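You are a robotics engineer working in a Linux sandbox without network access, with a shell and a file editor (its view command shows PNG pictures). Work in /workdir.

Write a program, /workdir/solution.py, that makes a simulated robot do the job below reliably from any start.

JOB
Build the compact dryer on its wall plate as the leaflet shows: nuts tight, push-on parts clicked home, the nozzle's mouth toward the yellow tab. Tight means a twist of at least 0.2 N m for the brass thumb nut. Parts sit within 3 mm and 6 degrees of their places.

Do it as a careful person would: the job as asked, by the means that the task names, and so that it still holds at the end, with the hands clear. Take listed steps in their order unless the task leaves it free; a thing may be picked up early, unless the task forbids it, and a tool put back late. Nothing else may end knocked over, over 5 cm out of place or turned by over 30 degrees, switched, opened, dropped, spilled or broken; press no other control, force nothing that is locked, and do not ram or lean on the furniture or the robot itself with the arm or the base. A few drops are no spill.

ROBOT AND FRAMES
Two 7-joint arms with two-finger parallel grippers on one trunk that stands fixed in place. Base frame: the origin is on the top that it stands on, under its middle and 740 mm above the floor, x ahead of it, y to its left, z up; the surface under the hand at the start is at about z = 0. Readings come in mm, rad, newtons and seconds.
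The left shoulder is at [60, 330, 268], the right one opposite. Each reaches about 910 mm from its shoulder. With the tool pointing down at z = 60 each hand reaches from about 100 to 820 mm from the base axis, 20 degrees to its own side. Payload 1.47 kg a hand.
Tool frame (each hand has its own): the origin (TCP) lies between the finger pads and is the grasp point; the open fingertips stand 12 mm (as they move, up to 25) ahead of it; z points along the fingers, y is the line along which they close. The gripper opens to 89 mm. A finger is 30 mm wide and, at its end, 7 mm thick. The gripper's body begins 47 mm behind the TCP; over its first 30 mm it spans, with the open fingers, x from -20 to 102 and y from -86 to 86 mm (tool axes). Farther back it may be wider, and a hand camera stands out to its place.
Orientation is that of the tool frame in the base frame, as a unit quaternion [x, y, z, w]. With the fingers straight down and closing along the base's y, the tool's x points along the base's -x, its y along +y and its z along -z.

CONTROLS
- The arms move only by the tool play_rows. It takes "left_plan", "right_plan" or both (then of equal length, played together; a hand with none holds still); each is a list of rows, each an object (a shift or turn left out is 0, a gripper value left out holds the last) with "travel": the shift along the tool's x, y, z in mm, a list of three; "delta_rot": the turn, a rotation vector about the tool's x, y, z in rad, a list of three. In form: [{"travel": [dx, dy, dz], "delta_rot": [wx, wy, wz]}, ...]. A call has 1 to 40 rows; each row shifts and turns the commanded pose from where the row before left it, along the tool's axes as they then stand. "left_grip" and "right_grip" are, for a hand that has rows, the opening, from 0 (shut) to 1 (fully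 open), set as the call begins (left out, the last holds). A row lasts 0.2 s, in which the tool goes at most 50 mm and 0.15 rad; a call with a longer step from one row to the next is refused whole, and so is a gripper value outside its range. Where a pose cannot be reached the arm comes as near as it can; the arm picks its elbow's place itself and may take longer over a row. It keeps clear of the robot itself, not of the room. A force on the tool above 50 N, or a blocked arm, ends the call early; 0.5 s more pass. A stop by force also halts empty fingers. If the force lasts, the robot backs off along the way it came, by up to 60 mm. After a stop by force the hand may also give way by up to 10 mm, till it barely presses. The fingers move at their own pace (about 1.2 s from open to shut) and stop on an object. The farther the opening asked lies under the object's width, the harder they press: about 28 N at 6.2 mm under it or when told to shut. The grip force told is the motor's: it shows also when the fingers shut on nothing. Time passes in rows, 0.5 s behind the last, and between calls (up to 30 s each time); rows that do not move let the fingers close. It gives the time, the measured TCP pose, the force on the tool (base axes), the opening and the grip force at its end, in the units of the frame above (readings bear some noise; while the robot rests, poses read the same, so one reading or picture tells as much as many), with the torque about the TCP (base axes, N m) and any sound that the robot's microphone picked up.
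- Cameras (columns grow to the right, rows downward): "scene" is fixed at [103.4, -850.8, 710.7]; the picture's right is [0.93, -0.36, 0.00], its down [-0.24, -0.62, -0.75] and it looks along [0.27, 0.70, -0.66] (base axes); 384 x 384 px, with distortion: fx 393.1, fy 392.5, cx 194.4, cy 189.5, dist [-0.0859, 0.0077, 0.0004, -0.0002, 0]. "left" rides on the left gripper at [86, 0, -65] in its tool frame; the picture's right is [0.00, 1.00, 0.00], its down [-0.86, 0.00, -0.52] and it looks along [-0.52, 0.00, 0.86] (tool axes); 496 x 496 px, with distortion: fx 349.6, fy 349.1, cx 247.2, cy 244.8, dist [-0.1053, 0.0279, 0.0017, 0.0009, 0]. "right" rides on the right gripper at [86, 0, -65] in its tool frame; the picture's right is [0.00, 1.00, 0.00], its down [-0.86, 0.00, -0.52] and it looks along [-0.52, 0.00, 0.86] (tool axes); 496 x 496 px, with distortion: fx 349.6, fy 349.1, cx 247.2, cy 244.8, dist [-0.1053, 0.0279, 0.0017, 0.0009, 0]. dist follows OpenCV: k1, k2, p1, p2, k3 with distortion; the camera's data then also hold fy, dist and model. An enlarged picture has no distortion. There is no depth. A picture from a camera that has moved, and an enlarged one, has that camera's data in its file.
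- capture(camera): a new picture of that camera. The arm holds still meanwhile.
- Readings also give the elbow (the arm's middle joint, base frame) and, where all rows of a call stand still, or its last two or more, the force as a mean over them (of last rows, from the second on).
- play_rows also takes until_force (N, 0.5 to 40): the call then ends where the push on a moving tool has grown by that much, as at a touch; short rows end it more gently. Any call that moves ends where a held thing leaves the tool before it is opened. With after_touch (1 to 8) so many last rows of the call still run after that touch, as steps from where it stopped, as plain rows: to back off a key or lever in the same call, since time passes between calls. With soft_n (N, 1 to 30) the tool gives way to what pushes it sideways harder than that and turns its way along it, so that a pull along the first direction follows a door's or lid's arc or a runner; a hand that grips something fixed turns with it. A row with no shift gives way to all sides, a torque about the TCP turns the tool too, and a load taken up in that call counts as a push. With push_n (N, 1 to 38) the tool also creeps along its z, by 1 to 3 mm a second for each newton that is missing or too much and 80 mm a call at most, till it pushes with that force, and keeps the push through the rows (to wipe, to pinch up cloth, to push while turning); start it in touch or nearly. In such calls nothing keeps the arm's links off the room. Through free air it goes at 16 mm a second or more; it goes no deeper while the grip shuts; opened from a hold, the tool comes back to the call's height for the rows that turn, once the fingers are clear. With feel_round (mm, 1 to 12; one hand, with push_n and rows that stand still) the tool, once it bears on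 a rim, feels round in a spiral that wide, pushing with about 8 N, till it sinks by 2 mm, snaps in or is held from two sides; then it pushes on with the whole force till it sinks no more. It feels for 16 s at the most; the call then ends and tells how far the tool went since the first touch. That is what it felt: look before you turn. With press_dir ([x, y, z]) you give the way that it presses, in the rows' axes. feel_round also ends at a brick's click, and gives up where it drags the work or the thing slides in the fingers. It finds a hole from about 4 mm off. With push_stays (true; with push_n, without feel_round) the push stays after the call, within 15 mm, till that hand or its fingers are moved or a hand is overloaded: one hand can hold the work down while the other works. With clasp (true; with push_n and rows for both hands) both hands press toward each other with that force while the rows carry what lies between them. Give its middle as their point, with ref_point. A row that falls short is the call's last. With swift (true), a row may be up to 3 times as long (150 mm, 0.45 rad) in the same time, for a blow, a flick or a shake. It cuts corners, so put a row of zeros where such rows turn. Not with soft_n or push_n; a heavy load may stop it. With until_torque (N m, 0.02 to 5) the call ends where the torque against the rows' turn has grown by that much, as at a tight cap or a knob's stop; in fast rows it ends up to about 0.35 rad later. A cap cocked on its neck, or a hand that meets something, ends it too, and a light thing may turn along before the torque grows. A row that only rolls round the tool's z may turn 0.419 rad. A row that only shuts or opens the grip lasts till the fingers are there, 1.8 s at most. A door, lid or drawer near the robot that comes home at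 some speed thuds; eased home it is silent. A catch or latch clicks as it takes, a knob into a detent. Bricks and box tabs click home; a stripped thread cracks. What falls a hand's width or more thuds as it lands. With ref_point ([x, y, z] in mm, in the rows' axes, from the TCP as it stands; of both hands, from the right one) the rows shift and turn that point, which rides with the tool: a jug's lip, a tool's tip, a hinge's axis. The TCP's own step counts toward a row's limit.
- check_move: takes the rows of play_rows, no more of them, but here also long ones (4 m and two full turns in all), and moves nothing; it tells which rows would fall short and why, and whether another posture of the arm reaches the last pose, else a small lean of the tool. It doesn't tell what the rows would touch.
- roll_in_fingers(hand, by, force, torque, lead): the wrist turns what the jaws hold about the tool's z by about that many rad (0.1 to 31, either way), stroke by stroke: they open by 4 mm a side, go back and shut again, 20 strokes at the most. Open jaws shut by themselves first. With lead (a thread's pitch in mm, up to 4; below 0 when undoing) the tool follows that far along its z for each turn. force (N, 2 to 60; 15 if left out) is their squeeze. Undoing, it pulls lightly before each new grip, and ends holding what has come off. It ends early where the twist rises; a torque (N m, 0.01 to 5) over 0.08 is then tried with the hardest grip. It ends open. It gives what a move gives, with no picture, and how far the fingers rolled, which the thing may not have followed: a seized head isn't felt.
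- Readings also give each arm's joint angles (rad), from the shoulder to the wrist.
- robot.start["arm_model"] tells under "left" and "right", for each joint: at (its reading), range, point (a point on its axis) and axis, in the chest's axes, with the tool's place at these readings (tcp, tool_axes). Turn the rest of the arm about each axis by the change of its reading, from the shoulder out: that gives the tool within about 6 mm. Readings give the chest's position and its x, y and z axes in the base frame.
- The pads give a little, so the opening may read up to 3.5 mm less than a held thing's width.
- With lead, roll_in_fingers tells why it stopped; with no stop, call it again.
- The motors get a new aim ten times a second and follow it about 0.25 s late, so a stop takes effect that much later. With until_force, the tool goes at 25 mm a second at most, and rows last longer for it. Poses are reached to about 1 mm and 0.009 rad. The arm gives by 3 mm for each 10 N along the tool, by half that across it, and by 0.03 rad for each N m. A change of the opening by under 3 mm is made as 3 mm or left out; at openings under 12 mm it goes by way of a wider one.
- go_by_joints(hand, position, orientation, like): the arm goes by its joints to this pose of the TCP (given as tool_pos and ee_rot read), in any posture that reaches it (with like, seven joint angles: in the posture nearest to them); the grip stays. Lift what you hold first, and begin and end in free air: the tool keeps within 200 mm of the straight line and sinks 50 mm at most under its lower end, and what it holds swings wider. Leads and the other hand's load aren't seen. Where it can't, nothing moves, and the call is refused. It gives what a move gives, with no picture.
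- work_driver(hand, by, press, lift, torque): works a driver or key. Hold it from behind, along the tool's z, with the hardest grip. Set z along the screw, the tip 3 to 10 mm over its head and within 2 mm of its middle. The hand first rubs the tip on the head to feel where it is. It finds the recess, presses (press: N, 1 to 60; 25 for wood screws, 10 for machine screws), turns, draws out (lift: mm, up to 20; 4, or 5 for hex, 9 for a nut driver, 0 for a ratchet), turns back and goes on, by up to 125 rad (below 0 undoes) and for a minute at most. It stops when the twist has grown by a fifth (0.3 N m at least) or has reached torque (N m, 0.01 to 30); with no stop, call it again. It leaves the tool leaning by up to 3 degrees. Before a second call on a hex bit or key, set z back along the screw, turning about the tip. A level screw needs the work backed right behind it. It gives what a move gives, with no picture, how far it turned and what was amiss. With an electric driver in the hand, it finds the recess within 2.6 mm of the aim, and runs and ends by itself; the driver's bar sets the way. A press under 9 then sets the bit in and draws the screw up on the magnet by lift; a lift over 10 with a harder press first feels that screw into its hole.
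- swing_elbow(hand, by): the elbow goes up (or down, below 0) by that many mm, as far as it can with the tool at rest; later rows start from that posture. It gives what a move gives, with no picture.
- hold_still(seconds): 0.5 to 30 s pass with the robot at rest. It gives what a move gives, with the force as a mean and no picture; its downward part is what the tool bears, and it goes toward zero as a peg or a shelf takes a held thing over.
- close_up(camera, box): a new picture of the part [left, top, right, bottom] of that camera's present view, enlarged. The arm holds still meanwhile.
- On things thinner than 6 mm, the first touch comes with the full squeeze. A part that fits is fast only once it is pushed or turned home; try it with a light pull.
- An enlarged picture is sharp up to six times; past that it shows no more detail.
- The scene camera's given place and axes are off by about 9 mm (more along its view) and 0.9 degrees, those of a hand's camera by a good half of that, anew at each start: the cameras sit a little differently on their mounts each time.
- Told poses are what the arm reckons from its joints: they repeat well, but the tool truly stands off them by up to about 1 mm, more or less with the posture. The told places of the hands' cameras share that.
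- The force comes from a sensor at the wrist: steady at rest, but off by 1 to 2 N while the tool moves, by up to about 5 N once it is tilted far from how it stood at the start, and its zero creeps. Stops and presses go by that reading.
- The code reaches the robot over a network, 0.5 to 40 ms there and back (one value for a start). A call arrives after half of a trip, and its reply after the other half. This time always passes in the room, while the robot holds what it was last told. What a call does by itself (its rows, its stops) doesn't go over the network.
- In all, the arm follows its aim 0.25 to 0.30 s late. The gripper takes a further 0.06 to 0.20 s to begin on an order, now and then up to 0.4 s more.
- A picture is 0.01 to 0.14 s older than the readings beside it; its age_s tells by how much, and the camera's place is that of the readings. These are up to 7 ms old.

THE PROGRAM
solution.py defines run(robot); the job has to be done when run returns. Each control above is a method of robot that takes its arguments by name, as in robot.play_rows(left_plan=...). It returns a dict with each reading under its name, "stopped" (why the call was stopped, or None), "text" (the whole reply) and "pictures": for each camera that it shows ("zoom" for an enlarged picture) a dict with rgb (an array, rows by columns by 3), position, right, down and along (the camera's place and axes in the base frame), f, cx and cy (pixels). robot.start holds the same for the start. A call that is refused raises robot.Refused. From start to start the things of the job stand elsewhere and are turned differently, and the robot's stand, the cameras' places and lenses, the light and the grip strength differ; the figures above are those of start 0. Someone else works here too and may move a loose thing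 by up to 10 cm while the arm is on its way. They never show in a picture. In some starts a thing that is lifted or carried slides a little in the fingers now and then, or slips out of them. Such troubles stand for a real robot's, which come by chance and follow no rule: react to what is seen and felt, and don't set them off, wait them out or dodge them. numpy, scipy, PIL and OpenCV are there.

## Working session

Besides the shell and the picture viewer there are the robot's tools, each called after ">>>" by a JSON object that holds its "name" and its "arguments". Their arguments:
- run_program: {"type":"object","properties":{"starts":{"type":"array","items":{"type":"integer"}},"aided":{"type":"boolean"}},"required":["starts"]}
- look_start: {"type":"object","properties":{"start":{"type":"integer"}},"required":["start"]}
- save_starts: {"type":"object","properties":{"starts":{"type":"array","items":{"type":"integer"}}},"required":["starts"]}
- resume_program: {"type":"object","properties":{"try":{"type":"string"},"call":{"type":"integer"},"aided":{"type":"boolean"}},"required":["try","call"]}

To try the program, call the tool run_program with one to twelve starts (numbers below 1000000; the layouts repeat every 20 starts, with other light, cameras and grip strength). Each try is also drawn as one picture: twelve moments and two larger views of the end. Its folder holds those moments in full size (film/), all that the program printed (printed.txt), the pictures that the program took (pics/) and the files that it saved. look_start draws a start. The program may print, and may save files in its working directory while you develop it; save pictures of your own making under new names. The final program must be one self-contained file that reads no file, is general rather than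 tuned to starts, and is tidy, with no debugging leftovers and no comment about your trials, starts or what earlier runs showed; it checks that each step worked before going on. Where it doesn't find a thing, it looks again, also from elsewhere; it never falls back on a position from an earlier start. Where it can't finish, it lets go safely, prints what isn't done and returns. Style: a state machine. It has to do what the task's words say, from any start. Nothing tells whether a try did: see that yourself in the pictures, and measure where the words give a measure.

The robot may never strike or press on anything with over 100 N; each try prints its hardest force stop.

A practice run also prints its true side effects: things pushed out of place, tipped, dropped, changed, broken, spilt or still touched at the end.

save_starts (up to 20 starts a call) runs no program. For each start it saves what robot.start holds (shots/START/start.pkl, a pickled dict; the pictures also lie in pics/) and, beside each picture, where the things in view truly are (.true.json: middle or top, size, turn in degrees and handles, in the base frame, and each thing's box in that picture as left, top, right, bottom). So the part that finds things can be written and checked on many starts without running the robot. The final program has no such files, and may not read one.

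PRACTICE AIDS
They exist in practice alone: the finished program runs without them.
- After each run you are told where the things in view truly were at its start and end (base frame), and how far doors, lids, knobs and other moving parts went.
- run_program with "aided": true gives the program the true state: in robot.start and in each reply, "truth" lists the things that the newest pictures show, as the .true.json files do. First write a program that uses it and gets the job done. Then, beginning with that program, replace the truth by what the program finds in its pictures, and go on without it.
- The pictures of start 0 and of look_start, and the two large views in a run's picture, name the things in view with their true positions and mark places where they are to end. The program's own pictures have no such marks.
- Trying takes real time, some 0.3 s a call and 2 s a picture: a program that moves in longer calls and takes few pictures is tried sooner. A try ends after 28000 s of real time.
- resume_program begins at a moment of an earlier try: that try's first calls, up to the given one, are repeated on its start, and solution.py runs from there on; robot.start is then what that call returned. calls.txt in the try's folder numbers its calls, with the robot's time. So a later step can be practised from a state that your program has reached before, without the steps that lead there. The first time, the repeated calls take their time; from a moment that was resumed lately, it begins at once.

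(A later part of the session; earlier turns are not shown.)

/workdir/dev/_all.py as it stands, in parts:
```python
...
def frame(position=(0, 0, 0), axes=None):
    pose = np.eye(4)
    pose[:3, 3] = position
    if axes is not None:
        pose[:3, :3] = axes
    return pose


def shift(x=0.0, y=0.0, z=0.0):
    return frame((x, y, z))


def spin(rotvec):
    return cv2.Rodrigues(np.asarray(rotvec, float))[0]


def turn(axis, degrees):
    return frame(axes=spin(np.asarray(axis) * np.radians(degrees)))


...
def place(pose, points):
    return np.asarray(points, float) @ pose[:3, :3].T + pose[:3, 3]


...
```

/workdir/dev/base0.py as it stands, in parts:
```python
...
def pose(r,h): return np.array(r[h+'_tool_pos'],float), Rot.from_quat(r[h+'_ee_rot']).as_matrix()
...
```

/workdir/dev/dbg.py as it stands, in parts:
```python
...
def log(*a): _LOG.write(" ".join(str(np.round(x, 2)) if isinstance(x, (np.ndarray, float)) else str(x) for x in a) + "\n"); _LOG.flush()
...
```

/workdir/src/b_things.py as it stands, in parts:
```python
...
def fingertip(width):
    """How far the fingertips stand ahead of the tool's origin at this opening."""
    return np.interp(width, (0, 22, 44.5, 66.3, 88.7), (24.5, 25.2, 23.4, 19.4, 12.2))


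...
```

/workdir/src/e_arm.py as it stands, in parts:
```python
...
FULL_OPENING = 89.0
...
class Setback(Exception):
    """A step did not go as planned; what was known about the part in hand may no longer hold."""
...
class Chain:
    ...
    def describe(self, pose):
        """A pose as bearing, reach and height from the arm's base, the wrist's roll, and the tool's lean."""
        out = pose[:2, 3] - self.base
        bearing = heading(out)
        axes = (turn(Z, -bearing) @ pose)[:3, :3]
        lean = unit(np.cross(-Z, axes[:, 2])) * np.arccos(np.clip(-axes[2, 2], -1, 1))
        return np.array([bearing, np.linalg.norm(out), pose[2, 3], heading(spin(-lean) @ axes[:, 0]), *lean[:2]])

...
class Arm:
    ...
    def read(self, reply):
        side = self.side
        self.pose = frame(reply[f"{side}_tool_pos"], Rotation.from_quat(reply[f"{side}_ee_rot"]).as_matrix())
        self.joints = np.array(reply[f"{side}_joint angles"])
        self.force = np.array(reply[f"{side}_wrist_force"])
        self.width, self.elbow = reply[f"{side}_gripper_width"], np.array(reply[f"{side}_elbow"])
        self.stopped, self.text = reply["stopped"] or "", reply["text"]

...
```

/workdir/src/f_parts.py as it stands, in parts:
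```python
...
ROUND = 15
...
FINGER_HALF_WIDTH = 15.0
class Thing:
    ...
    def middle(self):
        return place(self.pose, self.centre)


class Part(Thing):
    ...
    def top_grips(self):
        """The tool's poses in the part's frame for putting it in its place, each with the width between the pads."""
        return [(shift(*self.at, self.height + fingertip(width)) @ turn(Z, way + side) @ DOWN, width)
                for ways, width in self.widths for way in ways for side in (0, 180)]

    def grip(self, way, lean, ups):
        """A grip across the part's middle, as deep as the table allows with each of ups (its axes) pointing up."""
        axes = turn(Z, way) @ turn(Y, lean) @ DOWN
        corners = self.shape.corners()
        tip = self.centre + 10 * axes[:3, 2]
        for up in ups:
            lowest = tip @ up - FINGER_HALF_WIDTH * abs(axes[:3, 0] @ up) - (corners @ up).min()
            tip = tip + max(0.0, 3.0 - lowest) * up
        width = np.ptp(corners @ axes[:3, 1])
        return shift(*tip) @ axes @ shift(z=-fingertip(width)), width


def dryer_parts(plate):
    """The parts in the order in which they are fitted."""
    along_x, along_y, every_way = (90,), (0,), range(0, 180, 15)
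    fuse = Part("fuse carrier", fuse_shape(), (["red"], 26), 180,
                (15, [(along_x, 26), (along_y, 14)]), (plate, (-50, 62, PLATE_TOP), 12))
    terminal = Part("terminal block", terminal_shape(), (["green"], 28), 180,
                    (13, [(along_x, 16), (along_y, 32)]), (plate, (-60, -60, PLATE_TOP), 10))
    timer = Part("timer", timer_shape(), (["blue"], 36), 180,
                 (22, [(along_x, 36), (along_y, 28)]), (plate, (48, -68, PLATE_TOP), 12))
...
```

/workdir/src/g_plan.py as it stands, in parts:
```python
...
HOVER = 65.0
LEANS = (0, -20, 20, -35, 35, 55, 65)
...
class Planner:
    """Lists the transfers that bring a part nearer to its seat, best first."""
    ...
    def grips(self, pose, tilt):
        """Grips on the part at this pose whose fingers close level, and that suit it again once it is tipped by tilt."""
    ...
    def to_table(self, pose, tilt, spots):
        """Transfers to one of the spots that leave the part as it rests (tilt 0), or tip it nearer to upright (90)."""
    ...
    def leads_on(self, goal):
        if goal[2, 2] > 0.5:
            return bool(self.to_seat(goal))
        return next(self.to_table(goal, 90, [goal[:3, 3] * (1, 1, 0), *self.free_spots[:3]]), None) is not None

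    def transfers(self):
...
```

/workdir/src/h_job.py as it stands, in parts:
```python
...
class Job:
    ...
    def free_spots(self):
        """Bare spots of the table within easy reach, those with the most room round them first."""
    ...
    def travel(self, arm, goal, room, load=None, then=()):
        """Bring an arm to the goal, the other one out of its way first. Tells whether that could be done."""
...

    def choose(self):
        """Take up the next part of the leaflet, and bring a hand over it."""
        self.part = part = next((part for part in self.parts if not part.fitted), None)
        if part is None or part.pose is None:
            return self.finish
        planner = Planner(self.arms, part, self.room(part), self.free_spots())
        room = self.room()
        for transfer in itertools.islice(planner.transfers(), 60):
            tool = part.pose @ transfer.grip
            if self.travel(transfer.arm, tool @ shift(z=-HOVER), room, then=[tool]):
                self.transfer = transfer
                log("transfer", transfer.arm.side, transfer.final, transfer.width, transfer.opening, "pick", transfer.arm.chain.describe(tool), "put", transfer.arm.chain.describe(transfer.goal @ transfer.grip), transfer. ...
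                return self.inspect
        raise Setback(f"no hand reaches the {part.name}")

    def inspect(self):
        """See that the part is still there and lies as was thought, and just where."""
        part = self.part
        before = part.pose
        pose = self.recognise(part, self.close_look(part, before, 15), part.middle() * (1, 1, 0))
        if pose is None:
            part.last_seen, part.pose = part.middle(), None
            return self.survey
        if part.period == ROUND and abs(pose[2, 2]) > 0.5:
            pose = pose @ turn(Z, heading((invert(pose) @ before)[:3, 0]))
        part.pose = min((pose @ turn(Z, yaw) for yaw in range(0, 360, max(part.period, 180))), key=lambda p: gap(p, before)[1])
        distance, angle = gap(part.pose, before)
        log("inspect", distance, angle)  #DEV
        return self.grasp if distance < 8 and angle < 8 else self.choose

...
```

```bash
cd /workdir; cat src/g_plan.py dev/dbg.py dev/mk.sh dev/tools.py dev/data.py; ls runs/011_start0
```

```text
# ---------------------------------------------------------------------------
# Choosing the next move for a part
# ---------------------------------------------------------------------------

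HOVER = 65.0
LEANS = (0, -20, 20, -35, 35, 55, 65)


class Transfer:
    """One arm takes a part with one grip, and puts it down at the goal: its seat, or a free spot of the table."""

    def __init__(self, arm, part, grip, width, opening, goal, final):
        self.arm, self.part, self.grip, self.width = arm, part, grip, width
        self.opening, self.goal, self.final = opening, goal, final


class Planner:
    """Lists the transfers that bring a part nearer to its seat, best first."""

    def __init__(self, arms, part, room, free_spots):
        self.arms, self.part, self.room, self.free_spots = arms, part, room, free_spots
        self.rated = {}

    def rate(self, arm, tool, opening):
        """How good a tool pose is for closing or opening the fingers at, or None if it won't do."""
        key = arm.side, round(opening), (tool.round(2) + 0.0).tobytes()
        if key not in self.rated:
            self.rated[key] = None
            _, reach, _, roll = arm.chain.describe(tool)[:4]
            if abs(roll) < 160 and reach < 800:
                way = [tool @ shift(z=-back) for back in (0, 15, 35, HOVER)]
                clearance = self.room.clearance(np.vstack([place(pose, arm.hull(opening)) for pose in way]))
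                if clearance and arm.reaches(way[::3], self.room):
                    self.rated[key] = min(clearance, 12) - (roll / 90) ** 2 - (max(abs(reach - 420) - 130, 0) / 50) ** 2
        return self.rated[key]

    def picks(self, arm, pose, grips):
        """Those of the grips that the arm can take with the part at this pose: (rating, grip, width, opening)."""
        found = []
        for grip, width in grips:
            for spare in (26, 12):
                opening = min(width + spare, FULL_OPENING)
                rating = self.rate(arm, pose @ grip, opening)
                if rating is not None:
                    found.append((rating + spare / 10, grip, width, opening))
                    break
        return sorted(found, key=lambda pick: -pick[0])

    def to_seat(self, pose):
        part, found = self.part, []
        seats = [part.base.pose @ part.seat @ turn(Z, yaw) for yaw in range(0, 360, part.period)]
        for arm in self.arms:
            for rating, grip, width, opening in self.picks(arm, pose, part.top_grips()):
                ratings = [self.rate(arm, seat @ grip, width + 8) for seat in seats]
                ends = [(end, seat) for end, seat in zip(ratings, seats) if end is not None]
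                if ends:
                    end, seat = max(ends, key=lambda entry: entry[0])
                    found.append((rating + end, Transfer(arm, part, grip, width, opening, seat, True)))
        return [transfer for _, transfer in sorted(found, key=lambda entry: -entry[0])]

    def grips(self, pose, tilt):
        """Grips on the part at this pose whose fingers close level, and that suit it again once it is tipped by tilt."""
        part, up = self.part, pose[2, :3]
        if abs(up[2]) < 0.5:
            ways = [heading(up) + side for side in (0, 180)]
        else:
            ways = range(0, 360, 30 if part.period == ROUND else 90)
        for way in ways:
            axis = turn(Z, way)[:3, 1]
            level = np.degrees(np.arctan2(up @ turn(Z, way)[:3, 0], up[2]))
            for lean in LEANS:
                for tip in {tilt, -tilt}:
                    new_up = spin(axis * np.radians(tip)) @ up
                    if (not tilt or new_up[2] > up[2] + 0.5) and -36 < lean - tip < 66:
                        yield *part.grip(way, level + lean, [up, new_up]), new_up

    def to_table(self, pose, tilt, spots):
        """Transfers to one of the spots that leave the part as it rests (tilt 0), or tip it nearer to upright (90)."""
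        part = self.part
        if len(part.rests) > 1:
            grips = list(self.grips(pose, tilt))
        else:
            grips = [(grip @ turn(Y, lean), width, Z) for grip, width in part.top_grips() for lean in (0, -15, 15)]
        picks = [(rating + 4 * (pose @ grip)[2, 2] ** 2, arm, grip, width, opening, up)
                 for arm in self.arms for *one, up in grips for rating, grip, width, opening in self.picks(arm, pose, [one])]
        for _, arm, grip, width, opening, up in sorted(picks, key=lambda pick: -pick[0]):
            rest = part.resting(frame(axes=Rotation.align_vectors([Z], [up])[0].as_matrix()))
            goals = []
            for spot in spots:
                roll = arm.chain.describe(shift(*spot) @ rest @ grip)[3]
                goals += [shift(*spot) @ turn(Z, yaw - roll) @ rest for yaw in (0, 40, -40, 90, -90)]
            for goal in goals:
                if self.room.clear(place(goal, part.skin) + 2 * Z, 20) and (self.rate(arm, goal @ grip, width + 16) or 0) > 4:
                    yield Transfer(arm, part, grip, width, opening, goal, False)

    def leads_on(self, goal):
        if goal[2, 2] > 0.5:
            return bool(self.to_seat(goal))
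        return next(self.to_table(goal, 90, [goal[:3, 3] * (1, 1, 0), *self.free_spots[:3]]), None) is not None

    def transfers(self):
        pose = self.part.pose
        if self.part.uprightness() > 0:
            yield from self.to_seat(pose)
        near = sorted(self.free_spots, key=lambda spot: np.linalg.norm(spot - pose[:3, 3]))
        for tilt in (0,) if self.part.uprightness() > 0 else (90, 0):
            spots = [self.part.middle() * (1, 1, 0), *near] if tilt else near
            taken = set()
            for transfer in self.to_table(pose, tilt, spots):
                key = transfer.arm.side, transfer.grip.tobytes()
                if key not in taken and self.leads_on(transfer.goal):
                    taken.add(key)
                    yield transfer


# ---- development aids (not in the final program)
import pickle, os, time as _time
_LOG = open("log.txt", "w")
def log(*a): _LOG.write(" ".join(str(np.round(x, 2)) if isinstance(x, (np.ndarray, float)) else str(x) for x in a) + "\n"); _LOG.flush()
np.set_printoptions(precision=2, suppress=True, linewidth=200)
_N = [0]
def show(tag, view, items):
    _N[0] += 1; os.makedirs("ov", exist_ok=True)
    im = (255 * (view.rgb[:, :, ::-1] / 255.) ** 0.75).astype('uint8').copy()
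    for shape, pose in items:
        m = Match(view, shape, pose, 0.8)
        for p, s in zip(view.project(place(pose, m.points)), m.support()):
            cv2.circle(im, tuple((p * 16).round().astype(int).tolist()), 14, (0, 255, 0) if s > 0.5 else (255, 0, 255), -1, cv2.LINE_AA, 4)
    cv2.imwrite(f"ov/{_N[0]:03d}_{tag}.jpg", im, [1, 88])
    job = _JOB[0]
    pickle.dump(dict(png=cv2.imencode('.png', view.rgb)[1], focal=view.focal, centre=view.centre, pose=view.pose, told=view.told, poses=[p for _, p in items], tool=job.arm.pose, width=job.arm.width, held=job.held,
                     part=job.part and job.part.name, things={i: t.pose for i, t in enumerate([job.plate, job.leaflet, *job.parts])}), open(f"ov/{_N[0]:03d}_{tag}.pkl", "wb"))
    log(f"  ov{_N[0]:03d}")
_JOB = [None]
def checkpoint(job):
    st = dict(things=[(t.pose, getattr(t, "fitted", None), getattr(t, "last_seen", None)) for t in [job.plate, job.leaflet, *job.parts]], bare=job.bare, arm=job.arms.index(job.arm),
              arms=[(a.mount, a.wood, a.parked) for a in job.arms])
    t = job.arm.robot.n
    pickle.dump(st, open(f"ck_{t}.pkl", "wb")); log("CHECKPOINT", t)
def resume(job):
    _JOB[0] = job
    if job.arm.robot.start["time_s"] > 1:
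        st = pickle.load(open(RESUME, "rb"))
        for t, (p, f, l) in zip([job.plate, job.leaflet, *job.parts], st["things"]):
            t.pose = p
            if f is not None: t.fitted, t.last_seen = f, l
        job.bare, job.arm = st["bare"], job.arms[st["arm"]]
        for a, (m, w, p) in zip(job.arms, st["arms"]): a.mount, a.wood, a.parked = m, w, p
        job.start = job.choose
class Spy:
    def __init__(s, robot):
        s._r = robot; s.Refused = robot.Refused; s.start = dict(robot.start); s.n = 0; s.truth = robot.start.get("truth"); s.t = 0
        if s.start["time_s"] > 1:
            s.n = int(RESUME.split("_")[-1][:-4]) + 1
            old = pickle.load(open(os.path.dirname(RESUME) + "/start.pkl", "rb"))
            s.start = {**old, **robot.hold_still(seconds=0.5), "pictures": old["pictures"]}
        pickle.dump(s.start, open("start.pkl", "wb"))
    def __getattr__(s, name):
        f = getattr(s._r, name)
        def g(**k):
            s.n += 1
            try: r = f(**k)
            except s.Refused as e: log(f"  #{s.n} {name} REFUSED", e); raise
            s.last = r
            if r.get("truth"): s.truth = r["truth"]
            h = k.get("hand") or ("left" if "left_plan" in k else "right")
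            if name == "check_move":
                if "short" in r["text"]: log(f"  #{s.n} check:", r["text"][:200])
            elif h + "_tool_pos" in r:
                s.t = r["time_s"]
                extra = [l for l in r["text"].split("\n") if not l.startswith(("left_", "right_", "chest", "time_s", "left joints", "right joints"))]
                log(f"  #{s.n} t{r['time_s']} {name[:4]} {h[0]}", " ".join(f"{a.replace(h + '_', '')}={len(b) if a.endswith('plan') else round(b, 2) if isinstance(b, float) else b}" for a, b in k.items() if a not in ("position", "orientation", "like", "hand")),
                    r[h + "_tool_pos"], "F", r[h + "_wrist_force"], "w", r[h + "_gripper_width"], " | ".join(extra).replace("the force on the tool changed by as much as was asked", "FORCE").split("; the commanded pose now")[0] + "".join(" SOUND " + str(r[q]) for q in r if "sound" in q or "heard" in q))
            return r
        return g
#!/bin/bash
# mk.sh [checkpoint.pkl] [extra.py]: development build -> solution.py
cd /workdir; { cat src/[a-y]*.py dev/dbg.py; echo "RESUME = '/workdir/$1'"; [ -n "$2" ] && cat $2; } > solution.py; python3 -m py_compile solution.py
import sys,glob,pickle,json,os
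_src=''.join(open(f).read() for f in sorted(glob.glob('/workdir/src/*.py')))
exec(compile(_src,'/workdir/dev/_all.py','exec'),globals()); open('/workdir/dev/_all.py','w').write(_src)
np.set_printoptions(precision=2,suppress=True,linewidth=200)
def ld(f): return pickle.load(open(f,'rb'))
def overlay(view,items,S=1.5,g=0.75,reach=0.8,dots=True):
    im=cv2.resize((255*(view.rgb[:,:,::-1]/255.)**g).astype('uint8'),None,fx=S,fy=S,interpolation=cv2.INTER_CUBIC)
    for shape,pose in items:
        m=Match(view,shape,pose,reach); px=(view.project(place(pose,m.points))+0.5)*S-0.5
        for p,s in zip(px,m.support()):
            cv2.circle(im,tuple((p*16).round().astype(int).tolist()),18,(0,255,0) if s>0.5 else (255,0,255),-1,cv2.LINE_AA,4)
    return im
def mont(ims,cols,size,out='/workdir/pics/a.png',labels=None):
    o=[]
    for k,i in enumerate(ims):
        s=size/max(i.shape[:2]); i=cv2.resize(i,None,fx=s,fy=s,interpolation=cv2.INTER_AREA if s<1 else cv2.INTER_CUBIC)
        c=np.zeros((size,size,3),'uint8'); c[:i.shape[0],:i.shape[1]]=i[:size,:size]
        if labels: cv2.putText(c,str(labels[k]),(3,14),0,0.5,(0,0,0),3);cv2.putText(c,str(labels[k]),(3,14),0,0.5,(255,255,255),1)
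        o.append(c)
    while len(o)%cols: o.append(o[0]*0)
    cv2.imwrite(out,np.vstack([np.hstack(o[i:i+cols]) for i in range(0,len(o),cols)]))
class Frozen(Shape):
    rec=[]; pos=None
    def count(s,l):
        if Frozen.pos is None: n=Shape.count(s,l); Frozen.rec.append(n); return n
        Frozen.pos+=1; return Frozen.rec[Frozen.pos-1]
def measure(build,dims,views,pose,free_mount=False,mount=np.eye(4),reaches=(3,2,1.5,1,.8,.6,.6),pdoubt=(5,5,.05,1e-4,1e-4,.1),ddoubt=1.0,jitter=False):
    """refine dims (dict) of build(Shape, dims)"""
    keys=list(dims); d0=np.array([dims[k] for k in keys],float); nd=len(keys)
    doubt=np.r_[np.full(nd,ddoubt),pdoubt,np.array([5,5,5,.02,.02,.02,.01])*(1 if free_mount else 1e-5)]
    grp=None
    if jitter:
        grp=[];eyes=[]
        for v in views:
            j=[i for i,e in enumerate(eyes) if np.linalg.norm(e-v.told[:3,3])<3]
            if not j: eyes.append(v.told[:3,3]); j=[len(eyes)-1]
            grp.append(j[0])
        doubt=np.r_[doubt,np.full(3*len(eyes),jitter)]
    vals=np.zeros(len(doubt)); f0=[v.focal for v in views]; cache={}
    def shape_of(v):
        key=v[:nd].tobytes()
        if key not in cache:
            if len(cache)==0: Frozen.rec=[];Frozen.pos=None
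            else: Frozen.pos=0
            cache[key]=build(Frozen,dict(zip(keys,d0+v[:nd])))
        return cache[key]
    def setup(v):
        M=nudge(mount,v[nd+6:nd+12])
        for i,(w,f) in enumerate(zip(views,f0)):
            w.pose=w.told@M; w.focal=f*(1+v[nd+12])
            if grp: w.pose=shift(*v[nd+13+3*grp[i]:][:3])@w.pose
        return shape_of(v),nudge(pose,v[nd:nd+6]),M
    for reach in reaches:
        sh,P,M=setup(vals); ms=[Match(w,sh,P,reach) for w in views]; eyes_=[place(invert(P),w.eye) for w in views]
        def misses(v):
            sh,P,M=setup(v); o=[]
            for m,e in zip(ms,eyes_):
                m.points=sh.edges(e)[0][m.index]; o.append(m.misses(P))
            return np.concatenate(o)
        vals=solve(misses,ms,vals,doubt,2)
    sh,P,M=setup(vals)
    print('dims',{k:round(float(x),2) for k,x in zip(keys,d0+vals[:nd])})
    print('pose',P[:3,3],round(heading(P[:3,0]),2),'agree',round(agreement(sh,views,P),3))
    if free_mount: print('mount',M[:3,3],np.degrees(rotvec_of(M)),'focal',round(vals[nd+12],4))
    if grp: print('jit',vals[nd+13:].reshape(-1,3).ravel())
    return sh,P,M
def rect(view,pose,z,half,S,grid=10,g=0.7):
    a=np.arange(-half,half,1/S); U,W=np.meshgrid(a,a,indexing='ij')
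    px=view.project(place(pose,np.dstack([U,W,np.full(U.shape,z)]).reshape(-1,3))).reshape(len(a),len(a),2)
    im=(255*(sample(view.rgb,px)[:,:,::-1]/255.)**g).astype('uint8'); o=im.copy()
    for k in range(-int(half/grid),int(half/grid)+1):
        p=int(round((k*grid+half)*S)); c=(0,0,255) if k==0 else (255,255,0)
        cv2.line(o,(p,0),(p,len(a)),c,1); cv2.line(o,(0,p),(len(a),p),c,1)
    im=cv2.addWeighted(im,0.7,o,0.3,0)
    for k in range(-int(half/grid),int(half/grid)+1,2):
        p=int(round((k*grid+half)*S)); cv2.putText(im,str(k*grid),(p-10,12),0,0.4,(0,0,255),1); cv2.putText(im,str(k*grid),(0,p+4),0,0.4,(0,0,255),1)
    return im
exec(open('/workdir/dev/tools.py').read())
SHORT={'white capacitor':'capacitor','fan motor':'motor','black fan housing':'housing','blue timer':'timer','green terminal block':'terminal','red fuse carrier':'fuse','orange fan':'fan','brass thumb nut':'nut','yellow air filter':'filter','brown heater':'heater','white dryer cover':'cover','air nozzle':'nozzle','teal button cap':'button','dryer wall plate':'plate','dryer leaflet':'leaflet'}
def truth(start):
    L=start%20; out={}
    def add(t):
        if t['name'] in SHORT: out[(SHORT[t['name']],tuple(t['centre']))]=dict(t,kind=SHORT[t['name']])
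    for f in glob.glob(f'/workdir/shots/{L}/pics/*.true.json'):
        for t in json.load(open(f))['things']: add(t)
    for f in glob.glob('/workdir/runs/010_start*/survey.pkl'):
        if int(f.split('start')[1].split('/')[0])%20==L:
            for k,s,p,pic,tr in ld(f):
                if k=='wide':
                    for t in tr: add(t)
    return list(out.values())
def pic(f):
    p=json.load(open(f[:-4]+'.json')); p['rgb']=cv2.imread(f)[:,:,::-1].copy(); return p
def views_of(run,first=False):
    out=[]
    for f in sorted(glob.glob(f'/workdir/runs/{run}/pics/*.png')):
        if '/000_' in f and not first or 'scene' in f: continue
        v=View(pic(f)); v.file=f; v.kind=f.split('_')[-1][:-4]; v.tool=v.told@invert(CAMERA); v.blockers=[(gripper(89)[0],v.tool)]; out.append(v)
    return out
RUNS=['009_start0']+[f'010_start{k}' for k in range(20,30)]
def startof(run): return int(run.split('start')[1])
calls.txt
ck_110.7.pkl
film
film.png
log.txt
ov
pics
printed.txt
solution.py
start.pkl
```

```bash
cd /workdir; cp runs/011_start0/ck_110.7.pkl runs/011_start0/ck_91.pkl; dev/mk.sh runs/011_start0/ck_91.pkl; sed -n 85,110p runs/011_start0/calls.txt | cut -c1-200; tail -30 runs/011_start0/log.txt | cut -c1-220
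```

```text
85 107.3 s close_up
86 107.8 s close_up
87 108.3 s check_move
88 110.7 s play_rows
89 110.7 s capture
90 110.9 s close_up
91 111.5 s close_up
92 112.1 s check_move
93 117.7 s play_rows
94 117.7 s close_up
95 119.4 s play_rows
96 122.2 s play_rows
97 123.8 s play_rows
  ov038
recognise nozzle 0.06 0.91 [762.45 178.55  21.  ] 1.0
  ov039
recognise nozzle 0.23 0.76 [420.35 502.74  21.  ] 1.0
  ov040
recognise nozzle 0.13 0.15 [153.49 174.26  21.  ] 1.0
  ov041
recognise nozzle 0.05 0.87 [-68.32 161.36  21.  ] 1.0
  ov042
  #88 t110.7 play l plan=9 [304.3, 474.9, 421.6] F [0.4, 0.0, -0.9] w 88.7 
elbow -0.79 [-0.53 -1.07 -0.    2.46 -0.    1.21  0.  ] [-0.53 -1.07  0.    2.46 -0.    1.21  0.  ]
recognise nozzle 0.59 0.71 [214.15 234.37  21.  ] 1.0
  ov043
recognise button cap 0.88 0.91 [149.68 156.51   9.2 ] 1.0
  ov044
missing []
CHECKPOINT 110.7
STATE choose None
  #93 t117.7 play l plan=25 [327.7, 113.9, 83.6] F [0.3, 0.7, 1.2] w 88.7 
elbow 6.31 [ 0.15  0.32  0.74  2.19 -0.48  1.34 -0.18] [ 0.86  0.24  0.    2.21 -0.3   1.26 -0.34]
transfer left False 26.0 52.0 pick [-34.45 317.71  31.99 -44.26   0.43   0.44] put [-22.64 297.25  29.56  99.55   0.95   0.16] [340. 240.   0.]
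STATE inspect fuse carrier
recognise fuse carrier 0.92 0.8 [319.71 162.75   7.11] 0.0
  ov045
inspect 1.0 0.34
STATE grasp fuse carrier
  #95 t119.4 play l plan=1 grip=0.58 [326.3, 126.7, 65.3] F [-0.3, 0.8, 0.9] w 52.1 
  #96 t122.2 play l plan=11 until_force=8 [322.2, 150.2, 31.7] F [-0.6, 0.3, 0.8] w 52.1 
  #97 t123.8 play l plan=2 grip=0.16 [322.2, 150.3, 31.7] F [-0.5, 0.3, 0.9] w 14.1 
SETBACK the fingers did not close on the fuse carrier
```

View /workdir/pics/leaflet.png

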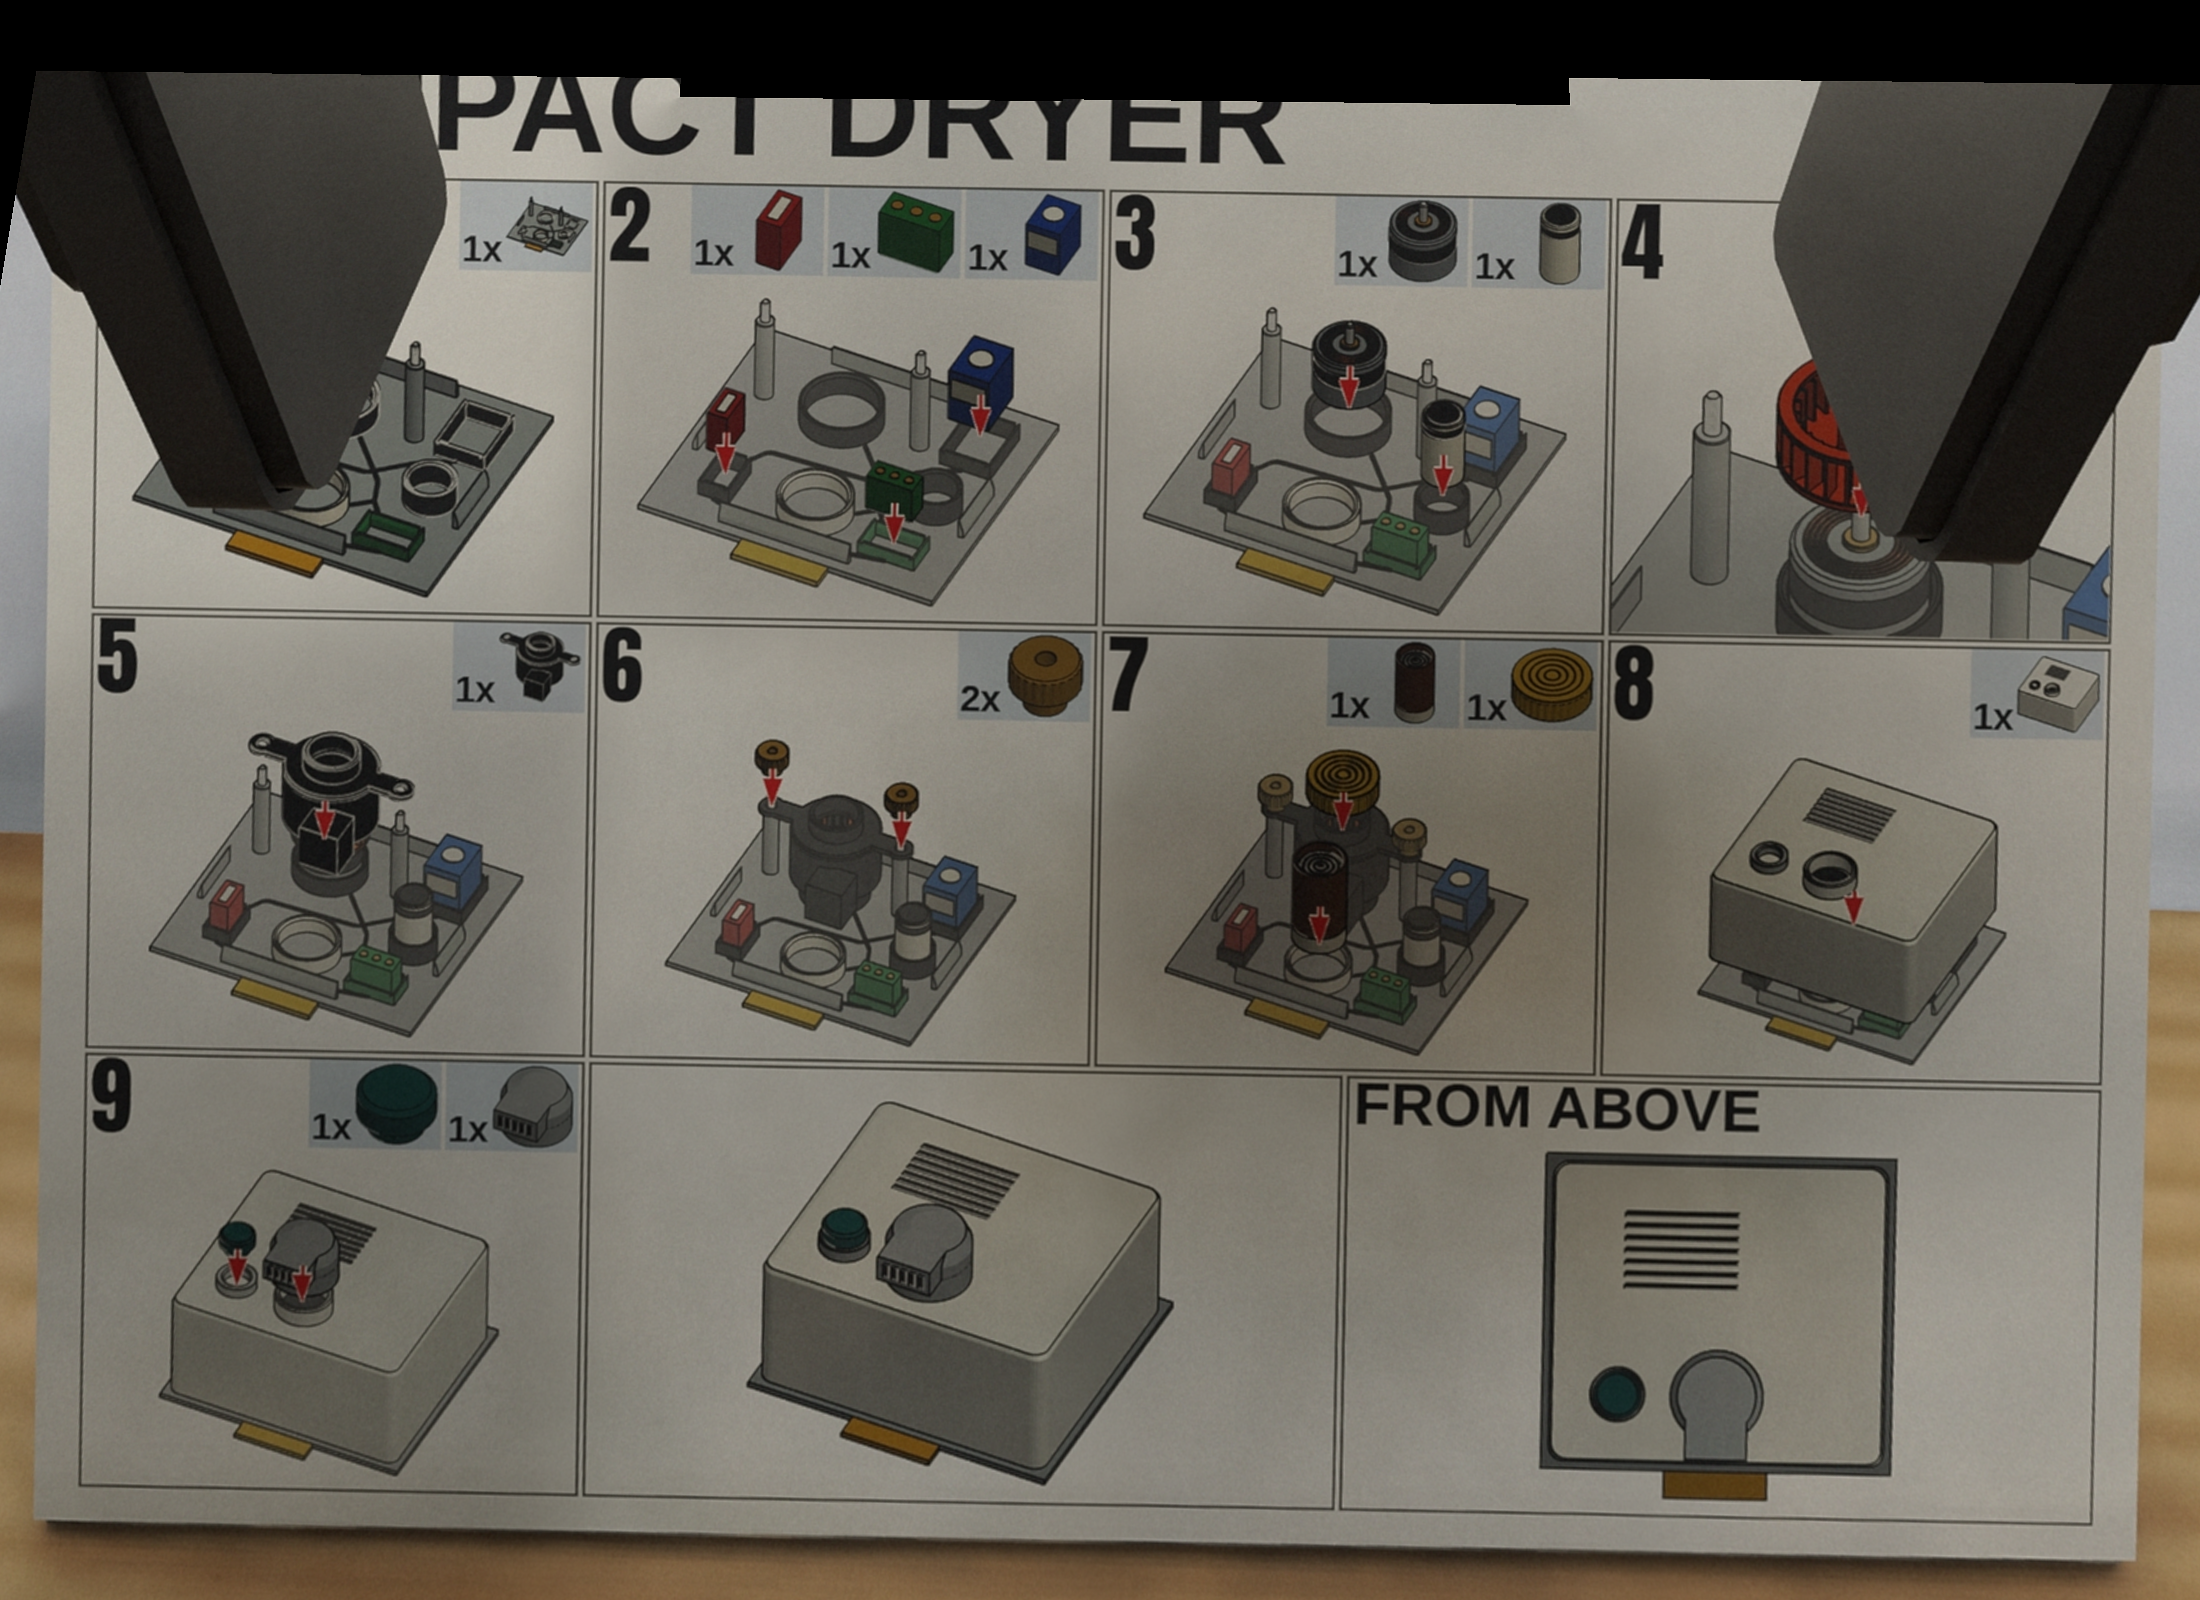

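>>> {"name": "resume_program", "arguments": {"try": "011_start0", "call": 91}}

```text
start 0: the program crashed; ended at 137 s after 25 calls; force stops 0; side effects: none; picture: runs/012_start0/film.png
truly, at the start (base frame, mm): white capacitor middle [221.0, 101.0, 26.0], turned 28.0 degrees; fan motor middle [200.0, -96.0, 27.0], turned -135.0 degrees; black fan housing middle [416.0, -354.0, 30.0], turned -86.0 degrees; blue timer middle [449.0, -188.0, 14.0], turned -110.0 degrees; green terminal block middle [269.0, -299.0, 8.0], turned -158.0 degrees; red fuse carrier middle [319.0, 163.0, 7.0], turned 101.0 degrees; orange fan middle [261.0, -195.0, 11.0], turned 77.0 degrees; brass thumb nut middle [160.0, -446.0, 10.0], turned -14.0 degrees; brass thumb nut middle [175.0, -337.0, 10.0], turned -63.0 degrees; yellow air filter middle [346.0, -515.0, 9.0], turned 54.0 degrees; brown heater middle [451.0, 200.0, 20.0], turned 18.0 degrees; white dryer cover middle [487.0, 377.0, 56.0], turned -75.0 degrees; air nozzle middle [214.0, 234.0, 21.0], turned 109.0 degrees; dryer wall plate middle [357.0, -10.0, 41.0], turned -90.0 degrees; dryer leaflet middle [633.0, -41.0, 133.0], turned -88.0 degrees
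truly, at the end (base frame, mm): white capacitor middle [221.0, 101.0, 26.0], turned 28.0 degrees; fan motor middle [200.0, -96.0, 27.0], turned -135.0 degrees; black fan housing middle [416.0, -354.0, 30.0], turned -86.0 degrees; blue timer middle [449.0, -188.0, 14.0], turned -110.0 degrees; green terminal block middle [269.0, -299.0, 8.0], turned -158.0 degrees; red fuse carrier middle [246.0, 135.0, 7.0], turned 105.0 degrees; orange fan middle [261.0, -195.0, 11.0], turned 77.0 degrees; brass thumb nut middle [160.0, -446.0, 10.0], turned -14.0 degrees; brass thumb nut middle [175.0, -337.0, 10.0], turned -63.0 degrees; yellow air filter middle [346.0, -515.0, 9.0], turned 54.0 degrees; brown heater middle [451.0, 200.0, 20.0], turned 18.0 degrees; white dryer cover middle [487.0, 377.0, 56.0], turned -75.0 degrees; air nozzle middle [214.0, 234.0, 21.0], turned 109.0 degrees; teal button cap middle [150.0, 157.0, 10.0], turned 5.0 degrees
Traceback (most recent call last):
  File "solution.py", line 1623, in run
    job.run()
    ~~~~~~~^^
  File "solution.py", line 1283, in run
    state = state()
  File "solution.py", line 1465, in choose
    raise Setback(f"no hand reaches the {part.name}")
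<run_path>.Setback: no hand reaches the fuse carrier
```

```bash
cd /workdir; cut -c1-220 runs/012_start0/log.txt
```

```text
STATE choose None
  #94 t118.5 play l plan=25 [329.9, 114.8, 85.0] F [-0.1, 0.6, 0.9] w 88.7 
transfer left False 26.0 52.0 pick [-34.45 317.71  31.99 -44.26   0.43   0.44] put [-22.64 297.25  29.56  99.55   0.95   0.16] [340. 240.   0.]
STATE inspect fuse carrier
shows fuse carrier 0.9 0.81 [319.23 163.11   7.1 ] 0.0
  ov001
inspect 0.53 0.36
STATE grasp fuse carrier
  #96 t120.2 play l plan=1 grip=0.58 [326.2, 127.1, 65.3] F [-0.4, 0.7, 0.8] w 52.1 
  #97 t123.0 play l plan=11 until_force=8 [321.5, 150.1, 31.6] F [-0.1, 0.4, 1.1] w 52.1 
shows fuse carrier 0.06 0.0 [313.7 171.7   7.1] 0.0
  ov002
SETBACK the fuse carrier is not between the fingers
STATE recover fuse carrier
  #99 t124.1 play l plan=2 grip=0.58 [321.6, 149.8, 31.9] F [0.1, 0.6, 1.2] w 52.1 
  #100 t125.3 play l plan=3 [328.1, 113.4, 85.3] F [0.1, 0.9, 1.2] w 52.1 
STATE survey fuse carrier
  #102 t129.1 play l plan=16 [284.1, 184.2, 420.7] F [0.4, -1.4, -1.4] w 52.1 
shows fuse carrier 0.92 0.93 [246.29 134.82   7.01] -0.0
  ov003
missing []
CHECKPOINT 104
STATE choose fuse carrier
SETBACK no hand reaches the fuse carrier
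STATE recover fuse carrier
  #105 t130.7 play l plan=2 grip=0.58 [284.2, 184.2, 419.8] F [0.2, -0.8, -1.4] w 52.1 
  #106 t131.8 play l plan=3 [255.2, 201.9, 476.4] F [-0.1, -0.7, -1.6] w 52.1 
STATE survey fuse carrier
  #108 t133.3 play l plan=4 [218.5, 163.4, 419.4] F [0.0, -0.8, -1.8] w 52.1 
shows fuse carrier 0.96 0.98 [246.42 134.82   7.01] 0.0
  ov004
missing []
CHECKPOINT 110
STATE choose fuse carrier
SETBACK no hand reaches the fuse carrier
STATE recover fuse carrier
  #111 t134.8 play l plan=2 grip=0.58 [218.8, 163.7, 419.6] F [0.1, -0.7, -1.8] w 52.1 
  #112 t136.0 play l plan=3 [195.6, 188.6, 475.3] F [-0.1, -0.6, -1.1] w 52.1 
STATE survey fuse carrier
  #114 t137.0 play l plan=2 [218.5, 164.6, 420.7] F [0.4, -0.8, -1.1] w 52.1 
shows fuse carrier 0.96 0.98 [246.91 134.66   7.  ] 0.0
  ov005
missing []
CHECKPOINT 116
STATE choose fuse carrier
SETBACK no hand reaches the fuse carrier
```

```bash
cd /workdir; python3 - <<'E'
import re
p='src/f_parts.py'; s=open(p).read()
a=s.index('    def grip(self, way, lean, ups):'); b=s.index('def dryer_parts')
s=s[:a]+'''    def grip(self, across, lean, ups, aside=0.0):
        """A grip across the part's middle, as deep as the table allows with each of ups (its axes) pointing up."""
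        along = spin(across * np.radians(lean)) @ -ups[0]
        axes = np.array([np.cross(across, along), across, along]).T
        corners = self.shape.corners()
        tip = self.centre + 10 * along + aside * axes[:, 0]
        for up in ups:
            lowest = tip @ up - FINGER_HALF_WIDTH * abs(axes[:, 0] @ up) - (corners @ up).min()
            tip = tip + max(0.0, 3.0 - lowest) * up
        width = np.ptp(corners @ across)
        return frame(tip, axes) @ shift(z=-fingertip(width)), width


'''+s[b:]
open(p,'w').write(s)
p='src/g_plan.py'; s=open(p).read()
a=s.index('    def grips(self, pose, tilt):'); b=s.index('    def to_table')
s=s[:a]+'''    def grips(self, pose, tilt):
        """Grips on the part at this pose whose fingers close level, and that suit it again once it is tipped by tilt."""
        part, up = self.part, pose[2, :3]
        lying = abs(up[2]) < 0.5
        for way in range(0, 360, 90 if lying or part.period != ROUND else 30):
            across = spin(up * np.radians(way)) @ (Z if lying else X)
            for lean, tip in itertools.product(LEANS, {tilt, -tilt}):
                new_up = spin(across * np.radians(tip)) @ up
                if (not tilt or new_up[2] > up[2] + 0.5) and -36 < lean - tip < 66:
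                    for aside in (0,) if tilt or lean else (0, -9, 9):
                        grip, width = part.grip(across, lean, [up, new_up], aside)
                        if width < FULL_OPENING - 10:
                            yield grip, width, new_up, 4 * np.cos(np.radians(lean)) ** 2 - abs(aside) / 3

'''+s[b:]
s=s.replace('''            grips = [(grip @ turn(Y, lean), width, Z) for grip, width in part.top_grips() for lean in (0, -15, 15)]
        picks = [(rating + 4 * (pose @ grip)[2, 2] ** 2, arm, grip, width, opening, up)
                 for arm in self.arms for *one, up in grips for rating, grip, width, opening in self.picks(arm, pose, [one])]
''','''            grips = [(shift(z=abs(lean) / 4) @ grip @ turn(Y, lean), width, Z, -abs(lean) / 5)
                     for grip, width in part.top_grips() for lean in (0, -15, 15)]
        picks = [(rating + merit, arm, grip, width, opening, up) for arm in self.arms for *one, up, merit in grips
                 for rating, grip, width, opening in self.picks(arm, pose, [one])]
''')
s+='''
    def clearings(self, place_to_free):
        """Transfers that only take the part away from a place."""
        spots = [spot for spot in self.free_spots if np.linalg.norm(spot - place_to_free) > NEAR + 30]
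        return (transfer for transfer in self.to_table(self.part.pose, 0, spots) if self.leads_on(transfer.goal))
'''
s=s.replace("HOVER = 65.0\n","HOVER = 65.0\nNEAR = 130.0\n")
open(p,'w').write(s)
p='src/h_job.py'; s=open(p).read()
a=s.index('    def choose(self):'); b=s.index('    def inspect(self):')
s=s[:a]+'''    def choose(self):
        """Bring a hand over the next part of the leaflet, or over a part that is in the way of that one."""
        due, *later = [part for part in self.parts if not part.fitted] or [None]
        if due is None or due.pose is None:
            return self.finish
        near = sorted((np.linalg.norm(place(part.pose, part.skin) - due.middle(), axis=1).min(), index)
                      for index, part in enumerate(later) if part.pose is not None)
        room = self.room()
        for self.part in [due] + [later[index] for distance, index in near if distance < NEAR]:
            part = self.part
            planner = Planner(self.arms, part, self.room(part), self.free_spots())
            for transfer in itertools.islice(planner.transfers() if part is due else planner.clearings(due.middle()), 60):
                tool = part.pose @ transfer.grip
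                if self.travel(transfer.arm, tool @ shift(z=-HOVER), room, then=[tool]):
                    self.transfer = transfer
                    log("transfer", part.name, transfer.arm.side, transfer.final, transfer.width, transfer.opening, "pick", transfer.arm.chain.describe(tool), "put", transfer.arm.chain.describe(transfer.goal @ transfer.grip), transfer.goal[:3, 3])  #DEV
                    return self.inspect
        self.part = due
        raise Setback(f"no hand reaches the {due.name}")

'''+s[b:]
open(p,'w').write(s)
E
dev/mk.sh runs/012_start0/ck_104.pkl; cat runs/012_start0/calls.txt | sed -n 88,108p
```

```text
88 110.7 s play_rows
89 110.7 s capture
90 110.9 s close_up
91 111.5 s close_up
92 112.5 s hold_still
93 112.9 s check_move
94 118.5 s play_rows
95 118.5 s close_up
96 120.2 s play_rows
97 123.0 s play_rows
98 123.0 s close_up
99 124.1 s play_rows
100 125.3 s play_rows
101 125.3 s check_move
102 129.1 s play_rows
103 129.1 s capture
104 129.3 s close_up
105 130.7 s play_rows
106 131.8 s play_rows
107 131.9 s check_move
108 133.3 s play_rows
```

>>> {"name": "resume_program", "arguments": {"try": "012_start0", "call": 104}}

```text
start 0: the program crashed; ended at 7290 s after 4410 calls; force stops 0; side effects: none; picture: runs/013_start0/film.png
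truly, at the start (base frame, mm): white capacitor middle [221.0, 101.0, 26.0], turned 28.0 degrees; fan motor middle [200.0, -96.0, 27.0], turned -135.0 degrees; black fan housing middle [416.0, -354.0, 30.0], turned -86.0 degrees; blue timer middle [449.0, -188.0, 14.0], turned -110.0 degrees; green terminal block middle [269.0, -299.0, 8.0], turned -158.0 degrees; red fuse carrier middle [319.0, 163.0, 7.0], turned 101.0 degrees; orange fan middle [261.0, -195.0, 11.0], turned 77.0 degrees; brass thumb nut middle [160.0, -446.0, 10.0], turned -14.0 degrees; brass thumb nut middle [175.0, -337.0, 10.0], turned -63.0 degrees; yellow air filter middle [346.0, -515.0, 9.0], turned 54.0 degrees; brown heater middle [451.0, 200.0, 20.0], turned 18.0 degrees; white dryer cover middle [487.0, 377.0, 56.0], turned -75.0 degrees; air nozzle middle [214.0, 234.0, 21.0], turned 109.0 degrees; dryer wall plate middle [357.0, -10.0, 41.0], turned -90.0 degrees; dryer leaflet middle [633.0, -41.0, 133.0], turned -88.0 degrees
truly, at the end (base frame, mm): white capacitor middle [221.0, 101.0, 26.0], turned 28.0 degrees; fan motor middle [200.0, -96.0, 27.0], turned -135.0 degrees; black fan housing middle [416.0, -354.0, 30.0], turned -86.0 degrees; blue timer middle [449.0, -188.0, 14.0], turned -110.0 degrees; green terminal block middle [269.0, -299.0, 8.0], turned -158.0 degrees; red fuse carrier middle [315.0, 52.0, 20.0], turned -90.0 degrees; orange fan middle [261.0, -195.0, 11.0], turned 77.0 degrees; brass thumb nut middle [160.0, -446.0, 10.0], turned -14.0 degrees; brass thumb nut middle [175.0, -337.0, 10.0], turned -63.0 degrees; yellow air filter middle [346.0, -515.0, 9.0], turned 54.0 degrees; brown heater middle [451.0, 200.0, 20.0], turned 18.0 degrees; white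 dryer cover middle [487.0, 377.0, 56.0], turned -75.0 degrees; air nozzle middle [214.0, 234.0, 21.0], turned 109.0 degrees; teal button cap middle [150.0, 157.0, 10.0], turned 5.0 degrees; dryer wall plate middle [357.0, -10.0, 41.0], turned -90.0 degrees; white valve head middle [415.0, 640.0, 26.0], turned -90.0 degrees
Traceback (most recent call last):
  File "solution.py", line 1634, in run
    job.run()
    ~~~~~~~^^
  File "solution.py", line 1289, in run
    state = state()
  File "solution.py", line 1502, in grasp
    raise Setback(f"the {part.name} is not between the fingers")
<run_path>.Setback: the terminal block is not between the fingers
```

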